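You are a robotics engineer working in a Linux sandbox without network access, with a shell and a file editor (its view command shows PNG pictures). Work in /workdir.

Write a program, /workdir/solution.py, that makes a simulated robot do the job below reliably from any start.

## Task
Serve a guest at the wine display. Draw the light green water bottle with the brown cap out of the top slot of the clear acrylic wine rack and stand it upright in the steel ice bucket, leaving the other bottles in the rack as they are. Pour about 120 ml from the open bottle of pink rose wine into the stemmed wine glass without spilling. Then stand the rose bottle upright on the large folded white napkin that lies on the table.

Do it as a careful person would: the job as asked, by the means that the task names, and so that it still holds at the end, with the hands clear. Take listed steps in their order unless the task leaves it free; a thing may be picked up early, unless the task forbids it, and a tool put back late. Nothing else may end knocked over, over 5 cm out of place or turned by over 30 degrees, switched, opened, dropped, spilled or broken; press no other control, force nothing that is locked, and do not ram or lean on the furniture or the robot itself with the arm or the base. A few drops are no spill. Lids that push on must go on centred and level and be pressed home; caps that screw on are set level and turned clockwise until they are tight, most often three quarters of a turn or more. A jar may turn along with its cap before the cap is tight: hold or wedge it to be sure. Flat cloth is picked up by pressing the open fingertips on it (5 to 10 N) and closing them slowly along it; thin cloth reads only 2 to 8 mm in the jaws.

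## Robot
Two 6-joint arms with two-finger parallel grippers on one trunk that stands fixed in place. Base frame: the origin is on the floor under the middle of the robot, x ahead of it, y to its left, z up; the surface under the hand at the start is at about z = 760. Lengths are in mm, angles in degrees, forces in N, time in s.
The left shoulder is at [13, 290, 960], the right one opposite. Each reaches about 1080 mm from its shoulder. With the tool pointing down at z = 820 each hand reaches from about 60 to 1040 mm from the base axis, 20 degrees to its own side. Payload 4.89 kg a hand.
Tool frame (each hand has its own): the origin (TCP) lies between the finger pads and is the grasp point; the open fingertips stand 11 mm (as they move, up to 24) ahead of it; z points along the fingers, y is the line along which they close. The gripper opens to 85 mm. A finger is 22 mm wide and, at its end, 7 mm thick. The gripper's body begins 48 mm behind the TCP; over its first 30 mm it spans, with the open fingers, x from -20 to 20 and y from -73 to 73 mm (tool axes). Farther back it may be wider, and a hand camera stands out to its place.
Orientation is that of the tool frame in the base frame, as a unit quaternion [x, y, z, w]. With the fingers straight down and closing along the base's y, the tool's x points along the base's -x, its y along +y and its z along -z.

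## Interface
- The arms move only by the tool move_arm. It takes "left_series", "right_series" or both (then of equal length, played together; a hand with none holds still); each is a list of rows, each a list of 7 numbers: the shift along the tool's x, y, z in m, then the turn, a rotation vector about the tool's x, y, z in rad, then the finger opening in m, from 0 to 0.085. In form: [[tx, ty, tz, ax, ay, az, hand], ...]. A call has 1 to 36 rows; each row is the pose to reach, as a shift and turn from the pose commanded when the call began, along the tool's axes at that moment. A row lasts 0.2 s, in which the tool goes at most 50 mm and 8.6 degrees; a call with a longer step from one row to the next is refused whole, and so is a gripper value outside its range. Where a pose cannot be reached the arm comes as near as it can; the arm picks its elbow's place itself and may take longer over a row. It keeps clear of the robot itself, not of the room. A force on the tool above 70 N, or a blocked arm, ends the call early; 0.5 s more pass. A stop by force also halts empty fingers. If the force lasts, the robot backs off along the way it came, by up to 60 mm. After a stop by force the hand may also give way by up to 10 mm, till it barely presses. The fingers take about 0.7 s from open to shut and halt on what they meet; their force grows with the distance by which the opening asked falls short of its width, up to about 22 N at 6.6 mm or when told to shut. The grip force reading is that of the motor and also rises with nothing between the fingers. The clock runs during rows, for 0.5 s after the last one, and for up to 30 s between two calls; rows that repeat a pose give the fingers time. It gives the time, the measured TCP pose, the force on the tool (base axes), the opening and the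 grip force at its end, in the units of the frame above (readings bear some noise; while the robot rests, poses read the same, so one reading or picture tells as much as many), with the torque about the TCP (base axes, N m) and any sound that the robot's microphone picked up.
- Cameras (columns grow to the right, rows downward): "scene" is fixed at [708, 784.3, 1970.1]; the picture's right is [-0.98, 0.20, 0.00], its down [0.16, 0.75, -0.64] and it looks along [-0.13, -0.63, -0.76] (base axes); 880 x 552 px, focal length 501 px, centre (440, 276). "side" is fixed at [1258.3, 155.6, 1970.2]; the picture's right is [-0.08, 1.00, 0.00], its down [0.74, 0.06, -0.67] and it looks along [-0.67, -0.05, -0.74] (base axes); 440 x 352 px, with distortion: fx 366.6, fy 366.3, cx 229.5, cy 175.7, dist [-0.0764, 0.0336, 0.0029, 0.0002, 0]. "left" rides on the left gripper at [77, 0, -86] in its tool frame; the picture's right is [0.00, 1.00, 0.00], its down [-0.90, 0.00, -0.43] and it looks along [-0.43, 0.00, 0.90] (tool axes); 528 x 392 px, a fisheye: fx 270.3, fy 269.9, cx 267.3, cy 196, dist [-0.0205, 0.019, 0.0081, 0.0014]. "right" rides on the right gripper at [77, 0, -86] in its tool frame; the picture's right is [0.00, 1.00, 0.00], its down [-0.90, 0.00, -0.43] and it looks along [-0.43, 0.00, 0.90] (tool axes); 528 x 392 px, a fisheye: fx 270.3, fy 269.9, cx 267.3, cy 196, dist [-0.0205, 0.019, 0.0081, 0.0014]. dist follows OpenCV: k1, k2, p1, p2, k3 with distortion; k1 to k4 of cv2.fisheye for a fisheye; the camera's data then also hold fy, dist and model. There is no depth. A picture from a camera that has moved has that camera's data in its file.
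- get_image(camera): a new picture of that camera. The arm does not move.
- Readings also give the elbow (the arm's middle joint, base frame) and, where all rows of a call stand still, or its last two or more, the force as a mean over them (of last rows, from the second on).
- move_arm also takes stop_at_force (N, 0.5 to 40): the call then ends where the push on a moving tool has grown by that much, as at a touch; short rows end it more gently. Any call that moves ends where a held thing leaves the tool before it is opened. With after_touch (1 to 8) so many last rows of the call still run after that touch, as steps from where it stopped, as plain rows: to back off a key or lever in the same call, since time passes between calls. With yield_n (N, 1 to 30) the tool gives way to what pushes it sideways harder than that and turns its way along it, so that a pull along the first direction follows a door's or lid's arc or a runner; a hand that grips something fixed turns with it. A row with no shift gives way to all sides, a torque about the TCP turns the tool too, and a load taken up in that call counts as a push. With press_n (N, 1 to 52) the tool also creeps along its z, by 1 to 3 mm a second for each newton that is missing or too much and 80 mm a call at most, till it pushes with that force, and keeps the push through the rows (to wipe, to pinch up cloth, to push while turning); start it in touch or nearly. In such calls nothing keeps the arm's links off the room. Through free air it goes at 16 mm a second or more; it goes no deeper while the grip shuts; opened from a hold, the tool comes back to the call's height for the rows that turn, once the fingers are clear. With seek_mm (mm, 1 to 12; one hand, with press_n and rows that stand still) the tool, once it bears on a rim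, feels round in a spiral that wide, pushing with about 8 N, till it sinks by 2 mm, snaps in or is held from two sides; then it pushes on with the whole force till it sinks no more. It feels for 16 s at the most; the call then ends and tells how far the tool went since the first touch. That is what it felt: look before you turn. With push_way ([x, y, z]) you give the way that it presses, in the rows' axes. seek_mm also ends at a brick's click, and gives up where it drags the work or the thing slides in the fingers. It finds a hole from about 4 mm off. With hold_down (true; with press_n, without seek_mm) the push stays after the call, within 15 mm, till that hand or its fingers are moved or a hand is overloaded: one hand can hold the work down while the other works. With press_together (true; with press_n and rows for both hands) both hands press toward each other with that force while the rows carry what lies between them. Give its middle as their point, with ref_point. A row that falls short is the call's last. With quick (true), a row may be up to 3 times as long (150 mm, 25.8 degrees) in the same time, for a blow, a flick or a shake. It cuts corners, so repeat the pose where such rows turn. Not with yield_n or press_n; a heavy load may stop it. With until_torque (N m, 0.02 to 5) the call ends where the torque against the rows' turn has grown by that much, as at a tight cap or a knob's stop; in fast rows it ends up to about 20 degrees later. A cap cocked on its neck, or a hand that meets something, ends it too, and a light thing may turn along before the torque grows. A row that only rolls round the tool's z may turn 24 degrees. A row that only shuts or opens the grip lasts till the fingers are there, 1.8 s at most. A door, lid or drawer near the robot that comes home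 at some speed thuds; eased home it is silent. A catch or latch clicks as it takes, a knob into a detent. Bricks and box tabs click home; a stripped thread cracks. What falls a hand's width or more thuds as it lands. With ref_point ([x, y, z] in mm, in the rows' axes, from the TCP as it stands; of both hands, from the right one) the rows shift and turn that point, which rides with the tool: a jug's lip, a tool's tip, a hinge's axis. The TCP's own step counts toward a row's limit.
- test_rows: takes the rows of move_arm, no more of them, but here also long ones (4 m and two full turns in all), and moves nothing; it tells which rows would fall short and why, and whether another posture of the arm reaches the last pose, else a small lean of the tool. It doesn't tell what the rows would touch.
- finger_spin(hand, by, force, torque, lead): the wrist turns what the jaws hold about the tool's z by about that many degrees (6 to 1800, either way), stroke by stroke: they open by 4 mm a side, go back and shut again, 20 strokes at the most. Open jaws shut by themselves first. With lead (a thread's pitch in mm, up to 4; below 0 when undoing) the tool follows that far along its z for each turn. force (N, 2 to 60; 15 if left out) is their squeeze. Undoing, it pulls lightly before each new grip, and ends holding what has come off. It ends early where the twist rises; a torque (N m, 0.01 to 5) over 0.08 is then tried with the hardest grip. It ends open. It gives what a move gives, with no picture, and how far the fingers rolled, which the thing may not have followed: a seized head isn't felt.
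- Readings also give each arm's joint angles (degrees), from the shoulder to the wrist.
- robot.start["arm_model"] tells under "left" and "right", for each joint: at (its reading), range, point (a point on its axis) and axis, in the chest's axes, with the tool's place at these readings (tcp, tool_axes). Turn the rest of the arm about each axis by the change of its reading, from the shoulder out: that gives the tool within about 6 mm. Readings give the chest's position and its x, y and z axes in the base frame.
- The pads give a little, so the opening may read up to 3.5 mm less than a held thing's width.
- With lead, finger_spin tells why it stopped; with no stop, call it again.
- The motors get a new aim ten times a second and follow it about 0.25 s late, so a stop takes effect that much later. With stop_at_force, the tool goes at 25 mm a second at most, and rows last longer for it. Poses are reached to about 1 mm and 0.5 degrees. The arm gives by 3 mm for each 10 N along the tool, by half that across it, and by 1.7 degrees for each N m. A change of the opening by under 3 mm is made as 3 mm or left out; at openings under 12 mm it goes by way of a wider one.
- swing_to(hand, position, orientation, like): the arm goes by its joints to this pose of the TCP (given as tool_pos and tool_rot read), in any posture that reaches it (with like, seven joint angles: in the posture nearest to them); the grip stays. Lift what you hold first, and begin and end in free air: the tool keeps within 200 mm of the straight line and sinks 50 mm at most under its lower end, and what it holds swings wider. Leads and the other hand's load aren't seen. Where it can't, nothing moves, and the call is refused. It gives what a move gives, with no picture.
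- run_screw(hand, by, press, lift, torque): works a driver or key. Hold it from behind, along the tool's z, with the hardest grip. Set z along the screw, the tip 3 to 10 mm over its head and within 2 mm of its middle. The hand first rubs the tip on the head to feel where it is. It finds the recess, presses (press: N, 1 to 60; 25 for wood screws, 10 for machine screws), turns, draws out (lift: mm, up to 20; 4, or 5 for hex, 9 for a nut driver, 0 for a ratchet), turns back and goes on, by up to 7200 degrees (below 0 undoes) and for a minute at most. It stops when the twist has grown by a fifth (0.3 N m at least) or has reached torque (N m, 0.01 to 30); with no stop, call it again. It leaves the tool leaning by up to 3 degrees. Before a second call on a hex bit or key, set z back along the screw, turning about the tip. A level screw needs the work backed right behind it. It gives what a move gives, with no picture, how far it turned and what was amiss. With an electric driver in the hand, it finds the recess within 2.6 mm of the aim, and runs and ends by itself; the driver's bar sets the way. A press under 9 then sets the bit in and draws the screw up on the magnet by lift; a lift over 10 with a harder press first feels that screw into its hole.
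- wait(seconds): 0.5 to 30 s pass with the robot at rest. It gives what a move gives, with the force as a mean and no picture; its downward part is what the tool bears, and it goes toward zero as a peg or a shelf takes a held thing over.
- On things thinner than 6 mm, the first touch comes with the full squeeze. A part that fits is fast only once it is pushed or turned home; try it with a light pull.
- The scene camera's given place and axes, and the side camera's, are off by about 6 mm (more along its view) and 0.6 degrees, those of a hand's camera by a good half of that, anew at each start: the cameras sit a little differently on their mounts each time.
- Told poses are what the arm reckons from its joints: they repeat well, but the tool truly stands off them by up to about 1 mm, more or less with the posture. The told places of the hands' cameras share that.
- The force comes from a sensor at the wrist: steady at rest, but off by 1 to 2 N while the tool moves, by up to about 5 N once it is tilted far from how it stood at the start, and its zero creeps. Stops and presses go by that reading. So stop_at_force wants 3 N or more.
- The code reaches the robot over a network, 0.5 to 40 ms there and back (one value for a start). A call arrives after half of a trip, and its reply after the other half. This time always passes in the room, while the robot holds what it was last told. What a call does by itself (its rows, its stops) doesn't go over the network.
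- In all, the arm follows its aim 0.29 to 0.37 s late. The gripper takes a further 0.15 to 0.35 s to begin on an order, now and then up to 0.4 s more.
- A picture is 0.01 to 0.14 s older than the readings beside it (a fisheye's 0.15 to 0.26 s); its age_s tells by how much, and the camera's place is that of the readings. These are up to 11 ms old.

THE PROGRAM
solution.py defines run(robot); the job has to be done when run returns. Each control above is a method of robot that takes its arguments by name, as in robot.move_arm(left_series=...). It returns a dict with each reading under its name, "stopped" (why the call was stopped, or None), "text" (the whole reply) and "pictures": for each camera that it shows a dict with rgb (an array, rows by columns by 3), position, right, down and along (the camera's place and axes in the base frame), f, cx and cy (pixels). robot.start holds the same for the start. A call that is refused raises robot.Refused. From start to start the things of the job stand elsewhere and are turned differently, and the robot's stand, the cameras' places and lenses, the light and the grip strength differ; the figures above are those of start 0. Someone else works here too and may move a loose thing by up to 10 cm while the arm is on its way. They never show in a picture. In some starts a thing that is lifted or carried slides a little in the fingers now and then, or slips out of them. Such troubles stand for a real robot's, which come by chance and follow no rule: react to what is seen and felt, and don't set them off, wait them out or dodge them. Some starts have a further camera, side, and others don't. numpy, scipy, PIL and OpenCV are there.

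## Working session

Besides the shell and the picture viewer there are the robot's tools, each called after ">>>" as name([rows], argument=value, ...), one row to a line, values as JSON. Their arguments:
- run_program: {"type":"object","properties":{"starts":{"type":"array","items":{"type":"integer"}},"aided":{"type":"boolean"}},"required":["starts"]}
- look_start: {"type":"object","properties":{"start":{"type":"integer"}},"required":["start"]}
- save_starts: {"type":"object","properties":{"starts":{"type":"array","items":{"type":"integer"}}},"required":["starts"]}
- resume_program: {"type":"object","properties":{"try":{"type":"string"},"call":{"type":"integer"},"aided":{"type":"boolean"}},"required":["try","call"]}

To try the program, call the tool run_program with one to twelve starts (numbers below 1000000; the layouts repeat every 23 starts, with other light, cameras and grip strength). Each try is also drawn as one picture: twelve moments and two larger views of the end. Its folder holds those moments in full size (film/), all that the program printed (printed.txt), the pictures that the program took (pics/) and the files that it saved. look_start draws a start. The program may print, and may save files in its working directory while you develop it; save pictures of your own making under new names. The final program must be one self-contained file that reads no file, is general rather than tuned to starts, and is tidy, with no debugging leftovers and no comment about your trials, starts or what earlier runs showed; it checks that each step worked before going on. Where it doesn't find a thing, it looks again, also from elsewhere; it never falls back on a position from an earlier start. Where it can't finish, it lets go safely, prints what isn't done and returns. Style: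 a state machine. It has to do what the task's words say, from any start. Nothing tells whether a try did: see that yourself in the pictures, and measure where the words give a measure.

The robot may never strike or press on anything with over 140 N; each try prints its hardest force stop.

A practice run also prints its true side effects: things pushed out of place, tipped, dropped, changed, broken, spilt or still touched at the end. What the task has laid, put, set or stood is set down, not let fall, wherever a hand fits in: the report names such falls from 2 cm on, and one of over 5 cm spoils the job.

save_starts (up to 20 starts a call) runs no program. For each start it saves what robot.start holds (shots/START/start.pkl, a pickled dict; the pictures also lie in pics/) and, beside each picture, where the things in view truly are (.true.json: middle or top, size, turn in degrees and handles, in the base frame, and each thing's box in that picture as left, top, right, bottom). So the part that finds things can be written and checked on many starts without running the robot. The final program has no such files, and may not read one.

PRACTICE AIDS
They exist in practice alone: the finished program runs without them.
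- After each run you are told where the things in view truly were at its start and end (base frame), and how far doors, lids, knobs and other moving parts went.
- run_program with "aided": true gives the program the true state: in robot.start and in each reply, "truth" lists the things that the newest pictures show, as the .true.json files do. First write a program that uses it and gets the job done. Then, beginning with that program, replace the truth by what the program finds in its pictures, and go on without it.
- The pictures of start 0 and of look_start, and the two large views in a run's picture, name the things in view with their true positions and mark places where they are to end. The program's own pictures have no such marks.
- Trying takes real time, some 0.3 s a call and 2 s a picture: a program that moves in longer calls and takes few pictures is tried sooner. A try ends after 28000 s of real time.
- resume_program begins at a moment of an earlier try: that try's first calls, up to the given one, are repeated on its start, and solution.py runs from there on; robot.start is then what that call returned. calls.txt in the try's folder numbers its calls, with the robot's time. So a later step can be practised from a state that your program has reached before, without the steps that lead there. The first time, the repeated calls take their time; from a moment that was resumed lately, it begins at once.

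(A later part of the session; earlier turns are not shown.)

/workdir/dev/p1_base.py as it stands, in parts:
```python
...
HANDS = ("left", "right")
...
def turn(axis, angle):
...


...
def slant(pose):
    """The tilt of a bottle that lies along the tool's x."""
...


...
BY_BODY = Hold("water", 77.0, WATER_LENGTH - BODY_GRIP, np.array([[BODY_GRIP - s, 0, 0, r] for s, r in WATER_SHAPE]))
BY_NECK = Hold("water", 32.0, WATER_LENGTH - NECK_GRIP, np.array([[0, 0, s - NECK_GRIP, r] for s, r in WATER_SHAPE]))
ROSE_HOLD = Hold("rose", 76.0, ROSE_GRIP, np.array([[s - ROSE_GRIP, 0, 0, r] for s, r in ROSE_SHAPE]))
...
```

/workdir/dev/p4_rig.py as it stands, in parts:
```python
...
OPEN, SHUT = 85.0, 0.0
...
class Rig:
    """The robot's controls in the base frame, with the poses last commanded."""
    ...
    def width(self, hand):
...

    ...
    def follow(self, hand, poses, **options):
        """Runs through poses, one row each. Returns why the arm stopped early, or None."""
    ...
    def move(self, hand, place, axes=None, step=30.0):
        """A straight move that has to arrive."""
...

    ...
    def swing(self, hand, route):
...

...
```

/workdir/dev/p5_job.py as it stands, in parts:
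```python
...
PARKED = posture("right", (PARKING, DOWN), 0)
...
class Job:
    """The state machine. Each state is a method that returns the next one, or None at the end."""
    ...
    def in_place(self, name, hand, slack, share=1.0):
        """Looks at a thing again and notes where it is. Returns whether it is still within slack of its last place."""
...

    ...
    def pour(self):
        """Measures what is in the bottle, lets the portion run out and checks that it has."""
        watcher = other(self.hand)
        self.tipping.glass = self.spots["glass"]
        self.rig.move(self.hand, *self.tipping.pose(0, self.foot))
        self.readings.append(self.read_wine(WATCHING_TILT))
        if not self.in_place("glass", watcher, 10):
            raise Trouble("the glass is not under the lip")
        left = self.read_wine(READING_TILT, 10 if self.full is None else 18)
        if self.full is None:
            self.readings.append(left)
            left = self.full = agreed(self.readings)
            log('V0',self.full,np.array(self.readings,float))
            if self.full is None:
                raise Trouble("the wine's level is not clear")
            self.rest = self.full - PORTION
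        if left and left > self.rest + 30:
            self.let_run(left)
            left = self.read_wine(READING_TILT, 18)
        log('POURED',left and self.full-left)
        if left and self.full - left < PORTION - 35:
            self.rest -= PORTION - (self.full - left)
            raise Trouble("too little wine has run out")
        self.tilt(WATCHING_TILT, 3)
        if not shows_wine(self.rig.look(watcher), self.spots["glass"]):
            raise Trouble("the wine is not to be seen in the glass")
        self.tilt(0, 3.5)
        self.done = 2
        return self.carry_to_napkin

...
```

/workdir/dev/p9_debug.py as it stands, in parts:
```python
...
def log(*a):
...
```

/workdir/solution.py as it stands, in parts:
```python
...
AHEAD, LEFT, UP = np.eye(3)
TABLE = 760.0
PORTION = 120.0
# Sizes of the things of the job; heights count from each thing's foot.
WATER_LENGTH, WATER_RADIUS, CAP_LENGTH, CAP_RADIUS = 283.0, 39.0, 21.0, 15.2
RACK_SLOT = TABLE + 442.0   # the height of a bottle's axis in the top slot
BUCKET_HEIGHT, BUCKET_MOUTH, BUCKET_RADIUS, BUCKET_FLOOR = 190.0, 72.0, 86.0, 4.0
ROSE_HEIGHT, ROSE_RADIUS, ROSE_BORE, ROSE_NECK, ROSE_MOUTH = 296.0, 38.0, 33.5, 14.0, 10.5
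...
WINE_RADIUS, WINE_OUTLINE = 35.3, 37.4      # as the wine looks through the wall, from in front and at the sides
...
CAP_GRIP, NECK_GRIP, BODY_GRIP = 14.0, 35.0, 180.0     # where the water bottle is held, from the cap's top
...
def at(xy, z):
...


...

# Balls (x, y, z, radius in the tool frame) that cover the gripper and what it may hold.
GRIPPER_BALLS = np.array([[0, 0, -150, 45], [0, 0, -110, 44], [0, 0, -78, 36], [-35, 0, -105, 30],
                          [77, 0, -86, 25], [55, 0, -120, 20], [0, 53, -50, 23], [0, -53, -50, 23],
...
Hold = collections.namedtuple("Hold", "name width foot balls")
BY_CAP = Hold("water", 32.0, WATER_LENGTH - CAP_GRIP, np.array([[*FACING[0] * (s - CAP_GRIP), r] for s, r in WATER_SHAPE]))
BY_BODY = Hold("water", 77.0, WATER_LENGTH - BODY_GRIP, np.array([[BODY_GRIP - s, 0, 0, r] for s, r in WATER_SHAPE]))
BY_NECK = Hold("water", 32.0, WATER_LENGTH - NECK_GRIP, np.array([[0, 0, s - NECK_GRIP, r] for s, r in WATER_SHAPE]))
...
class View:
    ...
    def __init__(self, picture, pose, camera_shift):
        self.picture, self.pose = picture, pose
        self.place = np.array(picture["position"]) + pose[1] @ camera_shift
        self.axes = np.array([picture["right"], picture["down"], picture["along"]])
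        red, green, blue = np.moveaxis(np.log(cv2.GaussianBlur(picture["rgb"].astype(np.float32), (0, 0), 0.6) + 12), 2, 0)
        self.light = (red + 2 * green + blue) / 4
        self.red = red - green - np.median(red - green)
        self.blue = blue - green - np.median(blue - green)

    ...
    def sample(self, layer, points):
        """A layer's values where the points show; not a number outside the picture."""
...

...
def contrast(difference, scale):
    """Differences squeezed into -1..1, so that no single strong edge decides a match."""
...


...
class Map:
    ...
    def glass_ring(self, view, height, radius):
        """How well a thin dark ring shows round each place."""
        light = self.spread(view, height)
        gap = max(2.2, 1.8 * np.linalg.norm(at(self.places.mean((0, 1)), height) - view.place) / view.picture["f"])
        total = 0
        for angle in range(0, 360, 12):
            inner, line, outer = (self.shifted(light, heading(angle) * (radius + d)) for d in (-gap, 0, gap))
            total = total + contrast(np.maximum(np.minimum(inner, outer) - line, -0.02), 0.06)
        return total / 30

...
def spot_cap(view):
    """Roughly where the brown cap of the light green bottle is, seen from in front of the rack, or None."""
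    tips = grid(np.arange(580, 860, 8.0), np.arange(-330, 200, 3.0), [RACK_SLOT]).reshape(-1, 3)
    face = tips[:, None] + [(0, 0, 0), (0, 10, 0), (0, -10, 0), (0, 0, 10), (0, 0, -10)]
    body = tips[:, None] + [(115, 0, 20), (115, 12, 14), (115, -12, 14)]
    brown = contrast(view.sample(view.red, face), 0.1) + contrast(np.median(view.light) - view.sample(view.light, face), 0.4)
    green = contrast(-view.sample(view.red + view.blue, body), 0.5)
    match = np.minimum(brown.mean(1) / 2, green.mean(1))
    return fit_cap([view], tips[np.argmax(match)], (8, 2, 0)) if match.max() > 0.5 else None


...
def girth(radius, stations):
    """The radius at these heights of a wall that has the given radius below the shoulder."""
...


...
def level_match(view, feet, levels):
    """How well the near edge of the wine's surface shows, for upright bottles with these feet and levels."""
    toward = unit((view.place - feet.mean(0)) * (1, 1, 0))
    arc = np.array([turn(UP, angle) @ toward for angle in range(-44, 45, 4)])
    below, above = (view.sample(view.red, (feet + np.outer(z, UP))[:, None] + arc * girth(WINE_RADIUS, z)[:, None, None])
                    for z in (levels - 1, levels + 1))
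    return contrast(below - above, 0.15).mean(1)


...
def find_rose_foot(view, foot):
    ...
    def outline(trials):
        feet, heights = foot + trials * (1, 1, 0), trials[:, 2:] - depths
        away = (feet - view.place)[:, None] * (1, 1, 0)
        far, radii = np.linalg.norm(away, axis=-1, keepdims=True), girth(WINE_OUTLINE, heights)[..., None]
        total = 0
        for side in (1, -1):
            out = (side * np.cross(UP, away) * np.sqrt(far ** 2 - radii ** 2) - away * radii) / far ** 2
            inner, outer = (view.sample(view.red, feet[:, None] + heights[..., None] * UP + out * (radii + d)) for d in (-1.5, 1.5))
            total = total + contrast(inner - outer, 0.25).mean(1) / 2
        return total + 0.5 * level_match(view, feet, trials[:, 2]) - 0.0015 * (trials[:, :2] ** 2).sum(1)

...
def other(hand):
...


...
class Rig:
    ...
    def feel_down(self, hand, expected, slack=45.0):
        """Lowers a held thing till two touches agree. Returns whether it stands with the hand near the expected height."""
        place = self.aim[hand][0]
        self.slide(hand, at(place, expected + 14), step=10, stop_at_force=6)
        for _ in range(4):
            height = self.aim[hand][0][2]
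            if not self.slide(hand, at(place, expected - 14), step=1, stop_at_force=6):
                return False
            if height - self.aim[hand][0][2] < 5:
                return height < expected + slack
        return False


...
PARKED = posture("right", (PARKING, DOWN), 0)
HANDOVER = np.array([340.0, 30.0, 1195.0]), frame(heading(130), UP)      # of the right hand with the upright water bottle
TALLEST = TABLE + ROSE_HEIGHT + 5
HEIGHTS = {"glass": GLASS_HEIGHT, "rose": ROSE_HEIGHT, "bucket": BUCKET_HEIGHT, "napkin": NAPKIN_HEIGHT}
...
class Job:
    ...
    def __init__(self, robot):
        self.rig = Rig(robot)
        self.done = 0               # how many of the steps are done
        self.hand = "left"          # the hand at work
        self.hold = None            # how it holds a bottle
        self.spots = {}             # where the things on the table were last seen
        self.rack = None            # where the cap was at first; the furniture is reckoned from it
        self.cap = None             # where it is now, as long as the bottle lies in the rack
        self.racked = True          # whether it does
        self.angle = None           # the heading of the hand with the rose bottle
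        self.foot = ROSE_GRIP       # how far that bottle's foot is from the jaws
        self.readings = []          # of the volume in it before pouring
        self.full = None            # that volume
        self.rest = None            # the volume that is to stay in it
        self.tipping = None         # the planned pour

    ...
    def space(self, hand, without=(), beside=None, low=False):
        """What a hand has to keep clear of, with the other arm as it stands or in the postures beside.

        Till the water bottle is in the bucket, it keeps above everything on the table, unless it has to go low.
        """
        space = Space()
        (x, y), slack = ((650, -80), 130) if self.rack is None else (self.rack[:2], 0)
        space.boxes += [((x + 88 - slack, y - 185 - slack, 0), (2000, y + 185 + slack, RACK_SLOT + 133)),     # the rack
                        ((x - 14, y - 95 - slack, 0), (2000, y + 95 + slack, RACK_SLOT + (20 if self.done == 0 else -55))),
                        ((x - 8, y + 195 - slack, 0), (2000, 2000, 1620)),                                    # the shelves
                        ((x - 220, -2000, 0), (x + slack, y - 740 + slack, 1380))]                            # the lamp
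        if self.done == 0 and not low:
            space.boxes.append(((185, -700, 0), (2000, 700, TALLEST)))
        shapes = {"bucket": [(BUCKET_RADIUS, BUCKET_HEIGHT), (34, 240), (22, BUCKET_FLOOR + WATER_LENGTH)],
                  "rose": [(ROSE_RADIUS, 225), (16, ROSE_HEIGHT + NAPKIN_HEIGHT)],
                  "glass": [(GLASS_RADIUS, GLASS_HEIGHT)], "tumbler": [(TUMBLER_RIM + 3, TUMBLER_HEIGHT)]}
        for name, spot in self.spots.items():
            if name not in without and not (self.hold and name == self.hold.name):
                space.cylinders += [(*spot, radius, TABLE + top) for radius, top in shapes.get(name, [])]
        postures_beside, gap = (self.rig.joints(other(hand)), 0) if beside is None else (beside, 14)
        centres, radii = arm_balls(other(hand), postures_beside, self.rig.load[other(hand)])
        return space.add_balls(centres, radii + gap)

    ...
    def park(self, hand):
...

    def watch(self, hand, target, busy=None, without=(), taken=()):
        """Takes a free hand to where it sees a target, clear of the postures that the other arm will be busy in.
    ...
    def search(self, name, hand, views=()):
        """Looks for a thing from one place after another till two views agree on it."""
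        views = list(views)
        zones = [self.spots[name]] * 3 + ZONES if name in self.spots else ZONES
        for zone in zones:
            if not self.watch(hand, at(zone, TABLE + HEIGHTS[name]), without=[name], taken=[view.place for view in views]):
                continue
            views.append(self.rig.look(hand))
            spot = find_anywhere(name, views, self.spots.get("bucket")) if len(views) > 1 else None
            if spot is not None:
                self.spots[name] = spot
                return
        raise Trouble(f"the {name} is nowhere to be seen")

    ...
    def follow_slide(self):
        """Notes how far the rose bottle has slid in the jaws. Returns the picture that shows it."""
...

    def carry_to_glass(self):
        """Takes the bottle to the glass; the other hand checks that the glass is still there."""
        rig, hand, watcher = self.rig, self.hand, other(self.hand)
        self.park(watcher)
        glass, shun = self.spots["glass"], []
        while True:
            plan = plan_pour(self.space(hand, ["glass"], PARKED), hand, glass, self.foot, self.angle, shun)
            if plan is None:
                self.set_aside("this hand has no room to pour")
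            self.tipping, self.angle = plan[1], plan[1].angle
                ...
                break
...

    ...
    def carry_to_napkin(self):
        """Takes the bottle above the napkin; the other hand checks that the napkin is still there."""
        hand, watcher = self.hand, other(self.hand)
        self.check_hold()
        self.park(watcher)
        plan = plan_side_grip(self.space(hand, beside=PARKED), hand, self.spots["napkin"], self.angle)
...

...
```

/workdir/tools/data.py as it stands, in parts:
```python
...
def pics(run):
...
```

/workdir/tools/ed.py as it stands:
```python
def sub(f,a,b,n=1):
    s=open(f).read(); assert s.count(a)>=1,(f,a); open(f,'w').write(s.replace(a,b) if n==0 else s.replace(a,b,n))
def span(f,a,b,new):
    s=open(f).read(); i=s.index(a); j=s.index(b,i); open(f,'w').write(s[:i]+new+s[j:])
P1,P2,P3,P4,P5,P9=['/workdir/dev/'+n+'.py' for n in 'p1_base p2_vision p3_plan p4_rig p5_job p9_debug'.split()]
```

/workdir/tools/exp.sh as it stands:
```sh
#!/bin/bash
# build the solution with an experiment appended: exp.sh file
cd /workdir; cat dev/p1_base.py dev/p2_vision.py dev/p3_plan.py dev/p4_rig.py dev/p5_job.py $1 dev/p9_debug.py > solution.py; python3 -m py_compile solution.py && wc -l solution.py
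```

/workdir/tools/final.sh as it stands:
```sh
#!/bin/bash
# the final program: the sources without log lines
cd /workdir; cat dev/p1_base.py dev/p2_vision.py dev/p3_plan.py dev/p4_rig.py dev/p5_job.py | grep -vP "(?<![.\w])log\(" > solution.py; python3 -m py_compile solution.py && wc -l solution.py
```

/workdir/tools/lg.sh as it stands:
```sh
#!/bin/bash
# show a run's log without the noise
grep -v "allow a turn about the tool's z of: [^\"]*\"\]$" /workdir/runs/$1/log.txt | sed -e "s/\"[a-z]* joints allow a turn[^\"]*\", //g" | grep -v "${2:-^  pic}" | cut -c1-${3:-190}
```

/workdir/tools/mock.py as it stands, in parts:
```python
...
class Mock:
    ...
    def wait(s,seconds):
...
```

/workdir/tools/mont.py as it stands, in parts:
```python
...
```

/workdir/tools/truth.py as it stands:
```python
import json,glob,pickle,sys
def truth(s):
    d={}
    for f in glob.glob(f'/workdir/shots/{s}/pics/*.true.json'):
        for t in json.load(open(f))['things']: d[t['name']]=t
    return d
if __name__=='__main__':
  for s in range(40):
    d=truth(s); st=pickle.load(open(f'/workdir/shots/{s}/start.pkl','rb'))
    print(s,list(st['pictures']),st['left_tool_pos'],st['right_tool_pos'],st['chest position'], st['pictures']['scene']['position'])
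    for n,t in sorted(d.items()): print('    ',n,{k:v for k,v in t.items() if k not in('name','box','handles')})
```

```bash
cd /workdir; python3 - <<'E'
exec(open('tools/ed.py').read())
sub(P1,'WATER_LENGTH, WATER_RADIUS, CAP_LENGTH, CAP_RADIUS = 283.0, 39.0, 21.0, 15.2','WATER_LENGTH, CAP_LENGTH, CAP_RADIUS = 283.0, 21.0, 15.2')
sub(P1,'BUCKET_HEIGHT, BUCKET_MOUTH, BUCKET_RADIUS, BUCKET_FLOOR = 190.0, 72.0, 86.0, 4.0','BUCKET_HEIGHT, BUCKET_RADIUS, BUCKET_FLOOR = 190.0, 86.0, 4.0')
sub(P1,'''BY_CAP = Hold("water", 32.0, WATER_LENGTH - CAP_GRIP, np.array(''','''BY_CAP = Hold("water", 32.0, WATER_LENGTH - CAP_GRIP,
              np.array(''')
sub(P1,'''# Balls (x, y, z, radius in the tool frame) that cover the gripper and what it may hold.
''','''# Balls that cover the gripper (x, y, z in the tool frame, radius) and the bottles (place along the axis, radius).
''')
sub(P2,'''        red, green, blue = np.moveaxis(np.log(cv2.GaussianBlur(picture["rgb"].astype(np.float32), (0, 0), 0.6) + 12), 2, 0)
''','''        smooth = cv2.GaussianBlur(picture["rgb"].astype(np.float32), (0, 0), 0.6)
        red, green, blue = np.moveaxis(np.log(smooth + 12), 2, 0)
''')
sub(P2,'''    brown = contrast(view.sample(view.red, face), 0.1) + contrast(np.median(view.light) - view.sample(view.light, face), 0.4)
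''','''    dark = contrast(np.median(view.light) - view.sample(view.light, face), 0.4)
    brown = dark + contrast(view.sample(view.red, face), 0.1)
''')
sub(P2,'''    below, above = (view.sample(view.red, (feet + np.outer(z, UP))[:, None] + arc * girth(WINE_RADIUS, z)[:, None, None])
                    for z in (levels - 1, levels + 1))
''','''    below, above = (view.sample(view.red, feet[:, None] + z * UP + arc * girth(WINE_RADIUS, z))
                    for z in (levels[:, None, None] - 1, levels[:, None, None] + 1))
''')
sub(P2,'''        total = 0
        for side in (1, -1):
''','''        middles, total = feet[:, None] + heights[..., None] * UP, 0
        for side in (1, -1):
''')
sub(P2,'view.sample(view.red, feet[:, None] + heights[..., None] * UP + out * (radii + d))','view.sample(view.red, middles + out * (radii + d))')
sub(P4,'''        """Lowers a held thing till two touches agree. Returns whether it stands with the hand near the expected height."""''','''        """Lowers a held thing till two touches agree. Returns whether they come near the hand's expected height."""''')
sub(P5,'''      # of the right hand with the upright water bottle''','''     # of the right hand with the water bottle''')
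span(P5,'''        space.boxes += [((x + 88''','''        if self.done == 0 and not low''','''        rack = (x + 88 - slack, y - 185 - slack, 0), (2000, y + 185 + slack, RACK_SLOT + 133)
        necks = (x - 14, y - 95 - slack, 0), (2000, y + 95 + slack, RACK_SLOT + (-55 if self.done else 20))
        shelves = (x - 8, y + 195 - slack, 0), (2000, 2000, 1620)
        lamp = (x - 220, -2000, 0), (x + slack, y - 740 + slack, 1380)
        space.boxes += [rack, necks, shelves, lamp]
''')
sub(P5,'''            if not self.watch(hand, at(zone, TABLE + HEIGHTS[name]), without=[name], taken=[view.place for view in views]):
''','''            taken = [view.place for view in views]
            if not self.watch(hand, at(zone, TABLE + HEIGHTS[name]), without=[name], taken=taken):
''')
sub(P5,'''        rig, hand, watcher = self.rig, self.hand, other(self.hand)
        self.park(watcher)
        glass, shun''','''        hand, watcher = self.hand, other(self.hand)
        self.park(watcher)
        glass, shun''')
sub(P5,'''        self.cap = None             # where it is now, as long as the bottle lies in the rack
        self.racked = True          # whether it does
''','''        self.cap = None             # where the cap is now
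        self.racked = True          # whether the water bottle still lies in the rack
''')
E
tools/final.sh; awk 'length>120{print FNR": "length": "$0}' solution.py | cut -c1-190; sed -n '/^# -* the job/,$p' solution.py | sed -n 1,130p
```

```text
1360 solution.py
# ---------------------------------------------------------------- the job

SURVEY = np.array([400.0, -160.0, 1420.0])      # of the right hand; the left one mirrors it
PARKING = np.array([330.0, -310.0, 1480.0])
PARKED = posture("right", (PARKING, DOWN), 0)
HANDOVER = np.array([340.0, 30.0, 1195.0]), frame(heading(130), UP)     # of the right hand with the water bottle
TALLEST = TABLE + ROSE_HEIGHT + 5
HEIGHTS = {"glass": GLASS_HEIGHT, "rose": ROSE_HEIGHT, "bucket": BUCKET_HEIGHT, "napkin": NAPKIN_HEIGHT}
ZONES = [(560, -60), (400, 80), (560, 160), (380, -300), (420, 360), (600, -260), (300, -100)]
STEPS = ("the water bottle stands in the bucket", "the wine is poured", "the rose bottle stands on the napkin")
RETRIES = 4
WATCHING_TILT = 50.0        # up to this tilt the bottle's neck does not veil the glass
READING_TILT = 68.0         # the wine's line shows best at this tilt
ONSET, CLING = 3.0, 1.0     # so far past the brim the wine begins to run, and stops running


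class Job:
    """The state machine. Each state is a method that returns the next one, or None at the end."""

    def __init__(self, robot):
        self.rig = Rig(robot)
        self.done = 0               # how many of the steps are done
        self.hand = "left"          # the hand at work
        self.hold = None            # how it holds a bottle
        self.spots = {}             # where the things on the table were last seen
        self.rack = None            # where the cap was at first; the furniture is reckoned from it
        self.cap = None             # where the cap is now
        self.racked = True          # whether the water bottle still lies in the rack
        self.angle = None           # the heading of the hand with the rose bottle
        self.foot = ROSE_GRIP       # how far that bottle's foot is from the jaws
        self.readings = []          # of the volume in it before pouring
        self.full = None            # that volume
        self.rest = None            # the volume that is to stay in it
        self.tipping = None         # the planned pour

    def run(self):
        state, troubles = self.survey, collections.Counter()
        while state:
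            try:
                state = state()
            except (Trouble, self.rig.robot.Refused) as trouble:
                print(f"{state.__name__}: {trouble}")
                troubles[state] += 1
                state = None if state == self.give_up else self.give_up if troubles[state] > RETRIES else self.recover
        print("Not done: " + "; ".join(STEPS[self.done:]) if self.done < len(STEPS) else "The guest is served.")

    # -------------------------------------------------------- helpers

    def space(self, hand, without=(), beside=None, low=False):
        """What a hand has to keep clear of, with the other arm as it stands or in the postures beside.

        Till the water bottle is in the bucket, it keeps above everything on the table, unless it has to go low.
        """
        space = Space()
        (x, y), slack = ((650, -80), 130) if self.rack is None else (self.rack[:2], 0)
        rack = (x + 88 - slack, y - 185 - slack, 0), (2000, y + 185 + slack, RACK_SLOT + 133)
        necks = (x - 14, y - 95 - slack, 0), (2000, y + 95 + slack, RACK_SLOT + (-55 if self.done else 20))
        shelves = (x - 8, y + 195 - slack, 0), (2000, 2000, 1620)
        lamp = (x - 220, -2000, 0), (x + slack, y - 740 + slack, 1380)
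        space.boxes += [rack, necks, shelves, lamp]
        if self.done == 0 and not low:
            space.boxes.append(((185, -700, 0), (2000, 700, TALLEST)))
        shapes = {"bucket": [(BUCKET_RADIUS, BUCKET_HEIGHT), (34, 240), (22, BUCKET_FLOOR + WATER_LENGTH)],
                  "rose": [(ROSE_RADIUS, 225), (16, ROSE_HEIGHT + NAPKIN_HEIGHT)],
                  "glass": [(GLASS_RADIUS, GLASS_HEIGHT)], "tumbler": [(TUMBLER_RIM + 3, TUMBLER_HEIGHT)]}
        for name, spot in self.spots.items():
            if name not in without and not (self.hold and name == self.hold.name):
                space.cylinders += [(*spot, radius, TABLE + top) for radius, top in shapes.get(name, [])]
        postures_beside, gap = (self.rig.joints(other(hand)), 0) if beside is None else (beside, 14)
        centres, radii = arm_balls(other(hand), postures_beside, self.rig.load[other(hand)])
        return space.add_balls(centres, radii + gap)

    def go(self, hand, pose, slope):
        """Swings a hand to a pose, round the obstacles."""
        rig, goal = self.rig, posture(hand, pose, slope)
        route = None if goal is None else plan_swing(self.space(hand), hand, rig.joints(hand), goal, rig.load[hand])
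        if route is None:
            raise Trouble(f"there is no free way for the {hand} arm")
        rig.swing(hand, route)

    def park(self, hand):
        self.go(hand, (PARKING * MIRROR[hand], DOWN), 0)

    def watch(self, hand, target, busy=None, without=(), taken=()):
        """Takes a free hand to where it sees a target, clear of the postures that the other arm will be busy in.

        Returns whether there is such a place.
        """
        space, around = self.space(hand, without, busy, low=True), self.space(hand)
        options = [joints for joints in plan_watch(space, hand, target, taken) if around.clearance(hand, joints) > 25]
        for joints in options[:12]:
            route = plan_swing(around, hand, self.rig.joints(hand), joints)
            if route:
                self.rig.swing(hand, route)
                return True
        return False

    def search(self, name, hand, views=()):
        """Looks for a thing from one place after another till two views agree on it."""
        views = list(views)
        zones = [self.spots[name]] * 3 + ZONES if name in self.spots else ZONES
        for zone in zones:
            taken = [view.place for view in views]
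            if not self.watch(hand, at(zone, TABLE + HEIGHTS[name]), without=[name], taken=taken):
                continue
            views.append(self.rig.look(hand))
            spot = find_anywhere(name, views, self.spots.get("bucket")) if len(views) > 1 else None
            if spot is not None:
                self.spots[name] = spot
                return
        raise Trouble(f"the {name} is nowhere to be seen")

    def in_place(self, name, hand, slack, share=1.0):
        """Looks at a thing again and notes where it is. Returns whether it is still within slack of its last place."""
        last = self.spots[name]
        spot = find_near(name, self.rig.look(hand), last, share)
        if spot is not None:
            self.spots[name] = spot
        return spot is not None and apart(spot, last) <= slack

    def take(self, hand, hold):
        """Shuts a hand on a bottle that stands, lies or is held by the other hand, which then lets go."""
        rig = self.rig
        rig.grip(hand, SHUT)
        if abs(rig.width(hand) - hold.width) > 4:
            rig.grip(hand, OPEN)
            raise Trouble(f"the {hold.name} bottle is not properly between the jaws")
        if self.hold:
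            self.release()
        self.hand, self.hold, rig.load[hand] = hand, hold, hold.balls
```

```bash
cd /workdir; for d in runs/01[0-9]* runs/02*; do awk '/^STATE/{s=$2} /^take/{print s,$3,$4}' $d/log.txt 2>/dev/null; done | python3 -c "
import sys,collections,numpy as np
D=collections.defaultdict(list)
for l in sys.stdin:
    a=l.split()
    if len(a)==3: D[a[0]].append((float(a[1]),float(a[2])))
for k,v in D.items():
    v=np.array(v); print(k,len(v),v.min(0),v.max(0),np.sort(v[:,0])[[1,2,-3,-2]])
"
for k in spot cap 'near bucket' 'near glass' 'near napkin' 'near rose' 'anywhere bucket' 'anywhere glass' 'anywhere rose' 'anywhere napkin' foot held pink; do echo "$k: $(cat runs/01[78]*/log.txt runs/020*/log.txt | grep "^$k " | sed "s/^$k //" | awk '{print $1}' | sort -n | awk '{a[NR]=$1} END{printf "n=%d lowest:",NR; for(i=1;i<=9;i++) printf " %s",a[i]; print " median",a[int(NR/2)]}')"; done
```

```text
draw_water 33 [31.4 21. ] [31.7 45. ] [31.5 31.5 31.7 31.7]
take_body 33 [76.2 20.4] [76.8 44.8] [76.3 76.3 76.8 76.8]
hand_over 33 [31.2 19.6] [36.  44.4] [31.2 31.4 35.2 35.2]
grip_rose 60 [74.7 20.6] [75.7 45.1] [74.8 74.8 75.7 75.7]
spot: n=15 lowest: 0.79 0.79 0.80 0.82 0.82 0.82 0.83 0.83 0.83 median 0.83
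cap: n=90 lowest: 0.67 0.68 0.98 1.01 1.01 1.11 1.14 1.14 1.18 median 1.40
near bucket: n=30 lowest: 0.42 0.43 0.43 0.44 0.45 0.45 0.45 0.46 0.47 median 0.48
near glass: n=54 lowest: 0.36 0.40 0.44 0.45 0.47 0.49 0.49 0.50 0.50 median 0.67
near napkin: n=42 lowest: 0.51 0.53 0.73 0.75 0.76 0.79 0.79 0.80 0.80 median 0.87
near rose: n=46 lowest: 0.11 0.15 0.16 0.16 0.16 0.49 0.51 0.62 0.63 median 0.82
anywhere bucket: n=47 lowest: 0.65 0.66 0.68 0.70 0.70 0.71 0.71 0.72 0.73 median 0.80
anywhere glass: n=50 lowest: 0.06 0.06 0.06 0.21 0.22 0.25 0.28 0.33 0.33 median 0.45
anywhere rose: n=47 lowest: 0.60 0.62 0.65 0.66 0.66 0.67 0.68 0.68 0.69 median 0.83
anywhere napkin: n=47 lowest: 0.89 0.89 0.89 0.89 0.90 0.90 0.90 0.90 0.91 median 0.94
foot: n=27 lowest: 0.45 0.64 0.64 0.65 0.66 0.66 0.69 0.69 0.70 median 0.76
held: n=176 lowest: 0.06 0.09 0.10 0.18 0.20 0.25 0.25 0.26 0.27 median 0.45
pink: n=15 lowest: 0.00 0.12 0.12 0.12 0.12 0.12 0.12 0.12 0.13 median 0.12
```

```bash
cd /workdir; for d in runs/01[0-9]* runs/02*; do awk -v d=$d '/^STATE/{s=$2;k=0} /^cap /{k++; print s"_"k,$2,d} /^near /{k++; print s"_"$2,$3,d} /^foot /{print "foot",$2,d}' $d/log.txt 2>/dev/null; done | python3 -c "
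import sys,collections,numpy as np
D=collections.defaultdict(list)
for l in sys.stdin:
    a=l.split()
    if len(a)==3 and int(a[2][5:8])>=16: D[a[0]].append((float(a[1]),a[2][5:].replace('start','')))
for k,v in D.items():
    v.sort(); print(k,len(v),v[:6],v[len(v)//2][0])
"
```

```text
find_water_1 28 [(0.6, '016_6'), (0.67, '017_214'), (0.68, '018_6'), (0.71, '021_6'), (0.76, '021_3'), (0.97, '016_1')] 1.22
find_water_2 28 [(0.87, '016_6'), (1.01, '018_6'), (1.47, '016_1'), (1.47, '017_286'), (1.47, '018_1'), (1.49, '017_262')] 1.54
find_water_3 28 [(1.37, '018_1'), (1.39, '018_214'), (1.48, '017_262'), (1.49, '016_1'), (1.51, '017_286'), (1.51, '021_3')] 1.54
hand_over_1 28 [(1.21, '017_360'), (1.24, '016_1'), (1.26, '021_11'), (1.28, '017_117'), (1.29, '017_286'), (1.31, '017_165')] 1.36
hand_over_2 28 [(1.27, '021_11'), (1.33, '016_1'), (1.33, '017_286'), (1.33, '017_360'), (1.36, '018_214'), (1.37, '016_63')] 1.4
place_water_bucket 72 [(0.13, '021_14'), (0.14, '021_14'), (0.39, '021_0'), (0.39, '021_6'), (0.4, '016_63'), (0.4, '021_0')] 0.48
check_water_1 28 [(1.24, '021_0'), (1.25, '017_189'), (1.27, '021_14'), (1.3, '017_214'), (1.34, '017_165'), (1.35, '017_117')] 1.4
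reach_rose_rose 73 [(-0.01, '021_16'), (0.0, '021_16'), (0.0, '021_16'), (-0.0, '021_3'), (0.0, '021_3'), (0.02, '021_0')] 0.72
foot 44 [(0.45, '017_312'), (0.55, '021_19'), (0.59, '016_12'), (0.6, '016_89'), (0.61, '016_6'), (0.62, '016_6')] 0.73
carry_to_glass_glass 56 [(-0.04, '021_3'), (-0.01, '021_19'), (0.01, '021_6'), (0.02, '021_14'), (0.03, '021_0'), (0.04, '021_11')] 0.57
pour_glass 44 [(0.29, '016_6'), (0.3, '016_6'), (0.31, '016_6'), (0.33, '019_214'), (0.34, '021_11'), (0.36, '021_19')] 0.64
carry_to_napkin_napkin 39 [(0.73, '018_6'), (0.73, '021_6'), (0.89, '021_0'), (0.9, '021_0'), (0.91, '021_6'), (0.91, '021_6')] 0.99
place_rose_napkin 27 [(0.51, '018_6'), (0.53, '021_6'), (0.76, '017_360'), (0.78, '021_3'), (0.79, '017_141'), (0.79, '017_165')] 0.85
check_rose_rose 26 [(0.65, '019_214'), (0.79, '017_312'), (0.81, '017_117'), (0.81, '017_360'), (0.81, '021_14'), (0.81, '021_9')] 0.93
check_rose_napkin 26 [(0.53, '018_6'), (0.58, '021_6'), (0.75, '017_165'), (0.76, '021_0'), (0.8, '016_12'), (0.8, '016_63')] 0.83
```

```bash
cd /workdir; python3 - <<'E'
exec(open('tools/ed.py').read())
sub(P1,'BY_NECK = Hold("water", 32.0,','BY_NECK = Hold("water", 34.0,')
sub(P5,'hold.width) > 4:','hold.width) > 5:')
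sub(P5,'if not self.in_place("glass", watcher, 10):','if not self.in_place("glass", watcher, 10, 0.7):')
E
cat > dev/e9.py <<'E'


def run(robot):
    rig=Rig(robot); h=[h for h in HANDS if rig.width(h)<80][0]; rig.opening[h]=SHUT
    p0,R0=rig.pose(h); t0=slant((p0,R0)); way=1 if slant((p0,turn(R0[:,2],1)@R0))>t0 else -1
    lip=p0+R0@np.array([171.,0,0])
    def pose(t):
        R=turn(R0[:,2],way*(t-t0))@R0; return lip-R@np.array([171.,0,0]),R
    def tilt(end,pace):
        s=slant(rig.aim[h]); rig.follow(h,[pose(t) for t in np.linspace(s,end,2+int(abs(end-s)/pace))[1:]])
    log('t0',t0,way); rng=np.random.default_rng(0)
    for step,pace in ((0.1,1),(0.6,1),(0.9,1),(1.4,2),(1.4,0.5)):
        out=[]
        for k in range(7):
            g=71+rng.uniform(0,4); tilt(g-step-3,2); tilt(g-step,0.1); a=slant(rig.pose(h))-g+step; tilt(g,pace); b=slant(rig.pose(h))-g; rig.wait(2); out.append((a,b,slant(rig.pose(h))-g))
        print(step,pace,np.array(out).T.round(2).tolist()[1:],np.std(out,0).round(2),np.mean(out,0).round(2))
    tilt(0,3)
    job=Job(robot); job.rig=rig; job.done=2; job.rack=np.array([760.,0,1202]); rig.move(h,at(rig.aim[h][0],1300)); job.park(other(h)); job.hand=h
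    rig.swing(h,[PARKED])if 0 else None
E
tools/exp.sh dev/e9.py; grep -nE "pic|tilt|V0" runs/020_start1/log.txt | tail -14 | cut -c1-80;  grep -B4 V0 runs/020_start5/log.txt | cut -c1-80
```

```text
1439 solution.py
42:  pic 25 left
44:  pic 26 right
49:  pic 30 right
51:tilt 46.73 49.80 619.11
52:  pic 31 left
55:  pic 34 right
57:tilt 61.00 67.87 622.41
58:V0 620.64 [620.51 620.51 619.11 622.41]
60:  pic 36 right
78:  pic 47 left
80:  pic 50 right
82:tilt 50.87 68.21 479.99
84:  HELD rose wine bottle right [15.98 -0.36 -2.52] tilt 50 51 85.80
86:  pic 52 left
  text 33 ["right joints allow a turn about the tool's z of: [100.0, -240.0]"]
  pic 35 right
held 0.41 123.50
tilt 44.14 67.88 667.48
V0 668.56 [669.17 669.17 668.42 667.48]
```

>>> resume_program(try="020_start1", call=34)

```text
start 1: the program ran to its end; ended at 461 s after 143 calls; force stops 1, the hardest at 110 N; side effects: travel rose is still touched; picture: runs/022_start1/film.png
truly, at the start (base frame, mm): mineral water bottle middle [846.0, 47.0, 1203.0], turned 90.0 degrees; wine bucket top [504.0, 252.0, 764.0], turned -84.0 degrees; rose wine bottle middle [418.0, 19.0, 908.0], turned 107.0 degrees; wine glass middle [574.0, 58.0, 862.0], turned -25.0 degrees; folded napkin middle [372.0, -360.0, 763.0], turned 155.0 degrees
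truly, at the end (base frame, mm): mineral water bottle middle [846.0, 47.0, 1203.0], turned 90.0 degrees; wine bucket top [504.0, 252.0, 764.0], turned -84.0 degrees; rose wine bottle middle [379.0, 116.0, 1288.0], turned 111.0 degrees; wine glass middle [574.0, 58.0, 862.0], turned -25.0 degrees; folded napkin middle [372.0, -360.0, 763.0], turned 155.0 degrees; screw cap middle [712.0, 47.0, 1202.0], turned 90.0 degrees; screw cap middle [703.0, 123.0, 1127.0], turned 90.0 degrees; ice bucket handle middle [445.0, 247.0, 927.0], turned to 93.0 degrees (shut 93.0, open -93.0); foil capsule middle [734.0, 47.0, 1051.0], turned 90.0 degrees
truly, parts that move: ice bucket handle turns from 93 (shut) to -93 (open) degrees: 93 at the start, 93 to 93 on the way, 93 at the end
0.1 1 [[-0.13, -0.21, 0.26, -0.04, 0.03, -0.07, 0.12], [-0.13, -0.21, 0.36, -0.04, 0.03, -0.07, 0.12]] [0.11 0.15 0.18] [ 0.01 -0.01  0.01]
0.6 1 [[0.29, 0.03, 0.07, -0.0, 0.12, 0.17, 0.34], [0.29, 0.03, 0.15, -0.0, 0.12, 0.17, 0.34]] [0.12 0.12 0.12] [0.11 0.15 0.16]
0.9 1 [[-0.05, 0.09, 0.07, 0.12, 0.27, 0.28, 0.07], [-0.05, 0.09, 0.07, 0.2, 0.27, 0.18, 0.07]] [0.16 0.11 0.1 ] [0.17 0.12 0.12]
1.4 2 [[0.13, 0.0, 0.04, 0.04, 0.28, -0.2, -0.24], [0.13, 0.03, 0.04, 0.04, 0.28, -0.2, -0.0]] [0.21 0.17 0.14] [0.1  0.01 0.04]
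1.4 0.5 [[0.2, -0.05, 0.04, -0.13, -0.06, 0.09, 0.03], [0.18, -0.05, 0.04, -0.05, -0.06, 0.09, 0.06]] [0.08 0.1  0.08] [-0.    0.02  0.03]
```

>>> resume_program(try="020_start5", call=35)

```text
start 5: the program ran to its end; ended at 478 s after 144 calls; force stops 1, the hardest at 88 N; side effects: travel rose is still touched; picture: runs/023_start5/film.png
truly, at the start (base frame, mm): mineral water bottle middle [846.0, -103.0, 1203.0], turned 90.0 degrees; wine bucket top [327.0, 293.0, 764.0], turned -28.0 degrees; rose wine bottle middle [361.0, -121.0, 908.0], turned -111.0 degrees; wine glass middle [658.0, 8.0, 862.0], turned -177.0 degrees; folded napkin middle [371.0, -325.0, 763.0], turned -16.0 degrees; bottle opener middle [800.0, 225.0, 1247.0], turned -15.0 degrees; wooden block sign middle [780.0, 430.0, 1265.0], turned -86.0 degrees; bottle stopper middle [780.0, 385.0, 1073.0], turned -80.0 degrees; bottle stopper middle [785.0, 265.0, 1009.0], turned -102.0 degrees; ice bucket handle middle [298.0, 241.0, 927.0], turned to 93.0 degrees (shut 93.0, open -93.0); screw cap middle [703.0, -27.0, 1127.0], turned 90.0 degrees; ice bucket middle [327.0, 293.0, 855.0], turned -28.0 degrees; screw cap middle [712.0, -103.0, 1202.0], turned 90.0 degrees; whisky bottle middle [780.0, 385.0, 943.0], turned -80.0 degrees; stemless wine glass middle [790.0, 620.0, 1289.0], turned -80.0 degrees
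truly, at the end (base frame, mm): mineral water bottle middle [846.0, -103.0, 1203.0], turned 90.0 degrees; wine bucket top [327.0, 293.0, 764.0], turned -28.0 degrees; rose wine bottle middle [541.0, -123.0, 1308.0], turned -120.0 degrees; wine glass middle [658.0, 8.0, 862.0], turned -177.0 degrees; folded napkin middle [371.0, -325.0, 763.0], turned -16.0 degrees; screw cap middle [712.0, -103.0, 1202.0], turned 90.0 degrees; screw cap middle [703.0, -27.0, 1127.0], turned 90.0 degrees; foil capsule middle [734.0, -103.0, 1051.0], turned 90.0 degrees; marble board middle [901.0, -123.0, 1312.0], turned -88.0 degrees; foil capsule middle [719.0, -180.0, 979.0], turned 90.0 degrees; cocktail napkin middle [901.0, -181.0, 1321.0], its own corners [[848.0, -131.0, 1319.0], [847.0, -133.0, 1320.0], [848.0, -134.0, 1320.0], [850.0, -132.0, 1321.0]], 26% lying open; cocktail napkin middle [901.0, -63.0, 1321.0], its own corners [[848.0, -13.0, 1319.0], [847.0, -15.0, 1320.0], [848.0, -16.0, 1320.0], [850.0, -14.0, 1321.0]], 26% lying open; white wine bottle middle [848.0, -27.0, 1128.0], turned 90.0 degrees; acrylic wine rack middle [896.0, -103.0, 1072.0], turned -90.0 degrees; gold-topped wine bottle middle [857.0, -103.0, 1051.0], turned 90.0 degrees; screw cap middle [721.0, -103.0, 900.0], turned 90.0 degrees
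truly, parts that move: ice bucket handle turns from 93 (shut) to -93 (open) degrees: 93 at the start, 93 to 93 on the way, 93 at the end
0.1 1 [[-0.19, -0.15, -0.09, 0.02, -0.05, -0.18, -0.08], [-0.19, -0.15, -0.09, 0.02, -0.12, -0.18, 0.06]] [0.07 0.07 0.09] [-0.03 -0.1  -0.09]
0.6 1 [[-0.01, 0.16, -0.01, -0.02, -0.0, 0.07, 0.07], [-0.03, 0.16, -0.01, 0.13, 0.11, 0.07, 0.07]] [0.14 0.06 0.06] [0.01 0.04 0.07]
0.9 1 [[0.1, 0.09, -0.02, 0.13, 0.07, 0.05, -0.17], [0.03, 0.09, -0.16, 0.23, 0.07, 0.16, -0.17]] [0.13 0.09 0.14] [-0.09  0.04  0.03]
1.4 2 [[0.14, 0.01, 0.03, 0.12, -0.05, -0.09, -0.05], [0.14, 0.01, 0.03, 0.12, -0.06, -0.09, -0.05]] [0.12 0.08 0.08] [-0.05  0.02  0.02]
1.4 0.5 [[-0.25, 0.1, -0.19, 0.07, -0.13, -0.12, -0.1], [-0.25, 0.1, -0.19, -0.08, -0.13, -0.12, -0.1]] [0.1  0.12 0.1 ] [-0.11 -0.09 -0.11]
```

```bash
cd /workdir; grep -nE "stopped" runs/022_start1/log.txt runs/023_start5/log.txt | cut -c1-260; tail -4 runs/022_start1/calls.txt; grep -c . runs/022_start1/calls.txt; grep -n "def let_run" -A16 dev/p5_job.py
```

```text
runs/022_start1/log.txt:107:  stopped 141 stopped in row 18 (right hand): the force on the tool passed its limit at 110 N (the readings are from after the stop); the commanded pose is now the measured one
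runs/022_start1/log.txt:108:  text 141 ["right joints allow a turn about the tool's z of: [140.0, -210.0]", 'stops so far: 1, the hardest at 110 N', 'stopped in row 18 (right hand): the force on the tool passed its limit at 110 N (the readings are from after t
runs/023_start5/log.txt:107:  stopped 141 stopped in row 20 (right hand): the force on the tool passed its limit at 88 N (the readings are from after the stop); the commanded pose is now the measured one
runs/023_start5/log.txt:108:  text 141 ["right joints allow a turn about the tool's z of: [140.0, -200.0]", 'the right wrist leant on something, up to 14 N', 'stops so far: 1, the hardest at 88 N', 'stopped in row 20 (right hand): the force on the tool passed 
174 451.8 s wait
175 455.9 s move_arm
176 459.5 s move_arm
177 461.1 s swing_to
177
447:    def let_run(self, left):
448-        """Tilts slowly, so that the wine runs gently, till the bottle can hold no more than the rest."""
449-        rig, brim, goal = self.rig, brim_tilt(left), brim_tilt(self.rest) + CLING
450-        self.tilt(brim - 1, 2)
451-        self.follow_slide()
452-        self.tilt(brim - 1, 2)
453-        self.tilt(brim + 2, 0.4)
454-        self.tilt(max(goal - 0.3, brim + ONSET), 0.1)
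455-        for tilt in goal + np.arange(-0.2, 0.7, 0.1):
456-            self.tilt(tilt, 1)
457-            log('creep',tilt-goal,slant(rig.pose(self.hand))-goal)
458-            if slant(rig.pose(self.hand)) > goal - 0.1:
459-                break
460-        rig.wait(8)
461-        log('final',goal,slant(rig.pose(self.hand))); rig.look(other(self.hand))
462-
463-    def carry_to_napkin(self):
```

```bash
cd /workdir; python3 - <<'E'
exec(open('tools/ed.py').read())
sub(P5,'> goal - 0.1:','> goal - 0.2:')
sub(P5,'''        self.tilt(brim - 1, 2)
        self.follow_slide()
        self.tilt(brim - 1, 2)
        self.tilt(brim + 2, 0.4)
''','''        self.tilt(brim - 1, 2)
        self.follow_slide()
        self.tilt(brim - 1, 2)      # takes the lip back over the glass if the bottle has slid
        self.tilt(brim + 2, 0.4)
''')
sub(P5,'''        for tilt in goal + np.arange(-0.2, 0.7, 0.1):
''','''        for tilt in goal + np.arange(-0.2, 0.7, 0.1):       # the loaded wrist falls a little short of its aim
''')
E
tools/final.sh; grep -c "log(" solution.py; grep -n "open(\|pickle\|truth" solution.py; md5sum solution.py; timeout 200 python3 tools/mock.py 0 6 19; sed -n '/def take(self/,$p' solution.py | sed -n '205,330p'
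```

```text
1360 solution.py
1
1c958ecac3aefe671b87e4c148b76441  solution.py
0 ok 108 right (1, 'take_body', 'right') t 231 calls 117 pics 31 cpu 2  [] 
6 ok 110 left (1, 'take_body', 'right') t 220 calls 112 pics 31 cpu 2  [] 
19 ok 113 right (1, 'take_body', 'right') t 216 calls 111 pics 31 cpu 2  [] 
    def reach_rose(self):
        """Brings the open hand above the place from which it will close in on the bottle."""
        self.hand, self.angle = self.choose_hand()
        self.park(other(self.hand))
        self.go(self.hand, side_poses(self.spots["rose"], self.angle)[0], 90)
        if not self.see_mouth(12):
            raise Trouble("the rose bottle is not where it was")
        return self.grip_rose

    def grip_rose(self):
        rig, hand = self.rig, self.hand
        back = side_poses(self.spots["rose"], self.angle)[1][0]
        rig.move(hand, at(back, rig.aim[hand][0][2]))
        if rig.slide(hand, back, step=10, stop_at_force=6):
            raise Trouble("the hand met something on its way down")
        views = [rig.look(hand)]
        foot = find_rose_foot(views[0], at(self.spots["rose"], TABLE))
        if foot is None or apart(foot, self.spots["rose"]) > 7.5:
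            raise Trouble("the rose bottle is not in front of the hand")
        self.spots["rose"] = foot[:2]
        _, back, grip, _ = side_poses(foot, self.angle)
        rig.move(hand, back[0])
        if rig.slide(hand, grip[0], step=8, stop_at_force=5):
            raise Trouble("the fingers met the rose bottle")
        views.append(rig.look(hand))
        self.readings = [read_upright_wine(view, foot) for view in views]
        self.take(hand, ROSE_HOLD)
        self.foot = ROSE_GRIP
        return self.lift_rose

    def lift_rose(self):
        """Lifts the bottle gently. If it slips, it is set down again to be taken anew."""
        rig, hand = self.rig, self.hand
        stopped = rig.slide(hand, at(rig.aim[hand][0], CARRY_HEIGHT), step=10)
        if not stopped:
            self.follow_slide()
        if stopped or self.foot > ROSE_GRIP + 15:
            self.let_down()
            raise Trouble("the rose bottle has slipped in the jaws")
        return self.carry_to_glass if self.done < 2 else self.carry_to_napkin

    def follow_slide(self):
        """Notes how far the rose bottle has slid in the jaws. Returns the picture that shows it."""
        self.check_hold()
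        view = self.rig.look(self.hand)
        self.foot = find_held_foot(view, self.foot) or self.foot
        self.rig.load[self.hand] = rose_balls(self.foot)
        return view

    def carry_to_glass(self):
        """Takes the bottle to the glass; the other hand checks that the glass is still there."""
        hand, watcher = self.hand, other(self.hand)
        self.park(watcher)
        glass, shun = self.spots["glass"], []
        while True:
            plan = plan_pour(self.space(hand, ["glass"], PARKED), hand, glass, self.foot, self.angle, shun)
            if plan is None:
                self.set_aside("this hand has no room to pour")
            self.tipping, self.angle = plan[1], plan[1].angle
            self.go(hand, self.tipping.pose(0, self.foot), 90)
            if self.watch(watcher, at(glass, TABLE + GLASS_HEIGHT), self.tipping.path(hand, self.foot), ["glass"]):
                break
            shun.append(self.tipping)
        if not self.in_place("glass", watcher, 15):
            self.search("glass", watcher)
            raise Trouble("the glass is not where it was")
        self.follow_slide()
        return self.pour

    def tilt(self, end, pace):
        start = slant(self.rig.aim[self.hand])
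        tilts = np.linspace(start, end, 2 + int(abs(end - start) / pace))[1:]
        stopped = self.rig.follow(self.hand, [self.tipping.pose(tilt, self.foot) for tilt in tilts])
        if stopped:
            raise Trouble(f"the bottle was stopped while tilting: {stopped}")

    def read_wine(self, tilt, enough=10):
        """Tilts the bottle and reads the volume in it, if the wine's line shows."""
        self.tilt(tilt, 3)
        self.rig.wait(1)
        return read_tilted_wine(self.follow_slide(), self.foot, enough)

    def pour(self):
        """Measures what is in the bottle, lets the portion run out and checks that it has."""
        watcher = other(self.hand)
        self.tipping.glass = self.spots["glass"]
        self.rig.move(self.hand, *self.tipping.pose(0, self.foot))
        self.readings.append(self.read_wine(WATCHING_TILT))
        if not self.in_place("glass", watcher, 10, 0.7):
            raise Trouble("the glass is not under the lip")
        left = self.read_wine(READING_TILT, 10 if self.full is None else 18)
        if self.full is None:
            self.readings.append(left)
            left = self.full = agreed(self.readings)
            if self.full is None:
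                raise Trouble("the wine's level is not clear")
            self.rest = self.full - PORTION
        if left and left > self.rest + 30:
            self.let_run(left)
            left = self.read_wine(READING_TILT, 18)
        if left and self.full - left < PORTION - 35:
            self.rest -= PORTION - (self.full - left)
            raise Trouble("too little wine has run out")
        self.tilt(WATCHING_TILT, 3)
        if not shows_wine(self.rig.look(watcher), self.spots["glass"]):
            raise Trouble("the wine is not to be seen in the glass")
        self.tilt(0, 3.5)
        self.done = 2
        return self.carry_to_napkin

    def let_run(self, left):
        """Tilts slowly, so that the wine runs gently, till the bottle can hold no more than the rest."""
        rig, brim, goal = self.rig, brim_tilt(left), brim_tilt(self.rest) + CLING
        self.tilt(brim - 1, 2)
        self.follow_slide()
        self.tilt(brim - 1, 2)      # takes the lip back over the glass if the bottle has slid
        self.tilt(brim + 2, 0.4)
        self.tilt(max(goal - 0.3, brim + ONSET), 0.1)
        for tilt in goal + np.arange(-0.2, 0.7, 0.1):       # the loaded wrist falls a little short of its aim
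            self.tilt(tilt, 1)
            if slant(rig.pose(self.hand)) > goal - 0.2:
                break
        rig.wait(8)

    def carry_to_napkin(self):
        """Takes the bottle above the napkin; the other hand checks that the napkin is still there."""
```

```bash
cd /workdir; for r in 021_start19 017_start286 021_start11 021_start9; do echo == $r; tools/lg.sh $r '^  pic\|creep' 120 | sed -n '/^V0/,/^pink/p' | tr -s ' ' | tr '\n' ';'; echo; done; python3 - <<'E'
exec(open('/workdir/tools/data.py').read())
P=[p for p in pics('021_start19') if p[0]=='pour']; print(P)
E
```

```text
== 021_start19
V0 672.27 [670.65 670.65 672.46 675.3 ];held 0.53 124.00;final 83.11 83.24;held 0.46 124.00;tilt 54.91 68.19 578.59;POURED 93.67;pink 0.14;
== 017_start286
V0 535.14 [535.9 535.9 532.54 536.22];held 0.55 124.50;final 86.41 86.36;held 0.56 124.50;tilt 39.76 68.22 441.19;POURED 93.95;pink 0.12;
== 021_start11
V0 627.48 [629.33 631.09 624.39 625.12]; HELD rose wine bottle right [13.13 -0.14 0.79] tilt 78 142 218.40;held 0.35 135.50; HELD rose wine bottle right [ 6.49 0.41 -1.27] tilt 84 146 227.20;final 84.26 84.59; HELD rose wine bottle right [ 3.32 0.7 -1.69] tilt 68 154 242.80;held 0.28 143.50;tilt 35.23 67.93 472.42;POURED 155.07;pink 0.14;
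== 021_start9
V0 534.84 [542.95 537.66 523.91 520.62];held 0.39 131.00;final 86.41 86.40;held 0.44 131.50;tilt 28.05 68.05 383.07;POURED 151.77;pink 0.14;
[('pour', 145, 'left'), ('pour', 146, 'right'), ('pour', 149, 'left'), ('pour', 151, 'left'), ('pour', 161, 'right'), ('pour', 164, 'left'), ('pour', 166, 'right')]
```

```bash
cd /workdir; python3 - <<'E'
exec(open('tools/ed.py').read())
sub(P5,'self.full - left < PORTION - 35:','self.full - left < PORTION - SHORTFALL:')
sub(P5,'''ONSET, CLING = 3.0, 1.0 ''','''SHORTFALL = 45.0            # a reading that falls shorter than this of the portion calls for more
ONSET, CLING = 3.0, 1.0 ''')
E
tools/final.sh; md5sum solution.py; python3 -c "print([(n,n%23) for n in range(5014,5026)])"
```

```text
1361 solution.py
41d81d8e3de574185af640f869360dae  solution.py
[(5014, 0), (5015, 1), (5016, 2), (5017, 3), (5018, 4), (5019, 5), (5020, 6), (5021, 7), (5022, 8), (5023, 9), (5024, 10), (5025, 11)]
```

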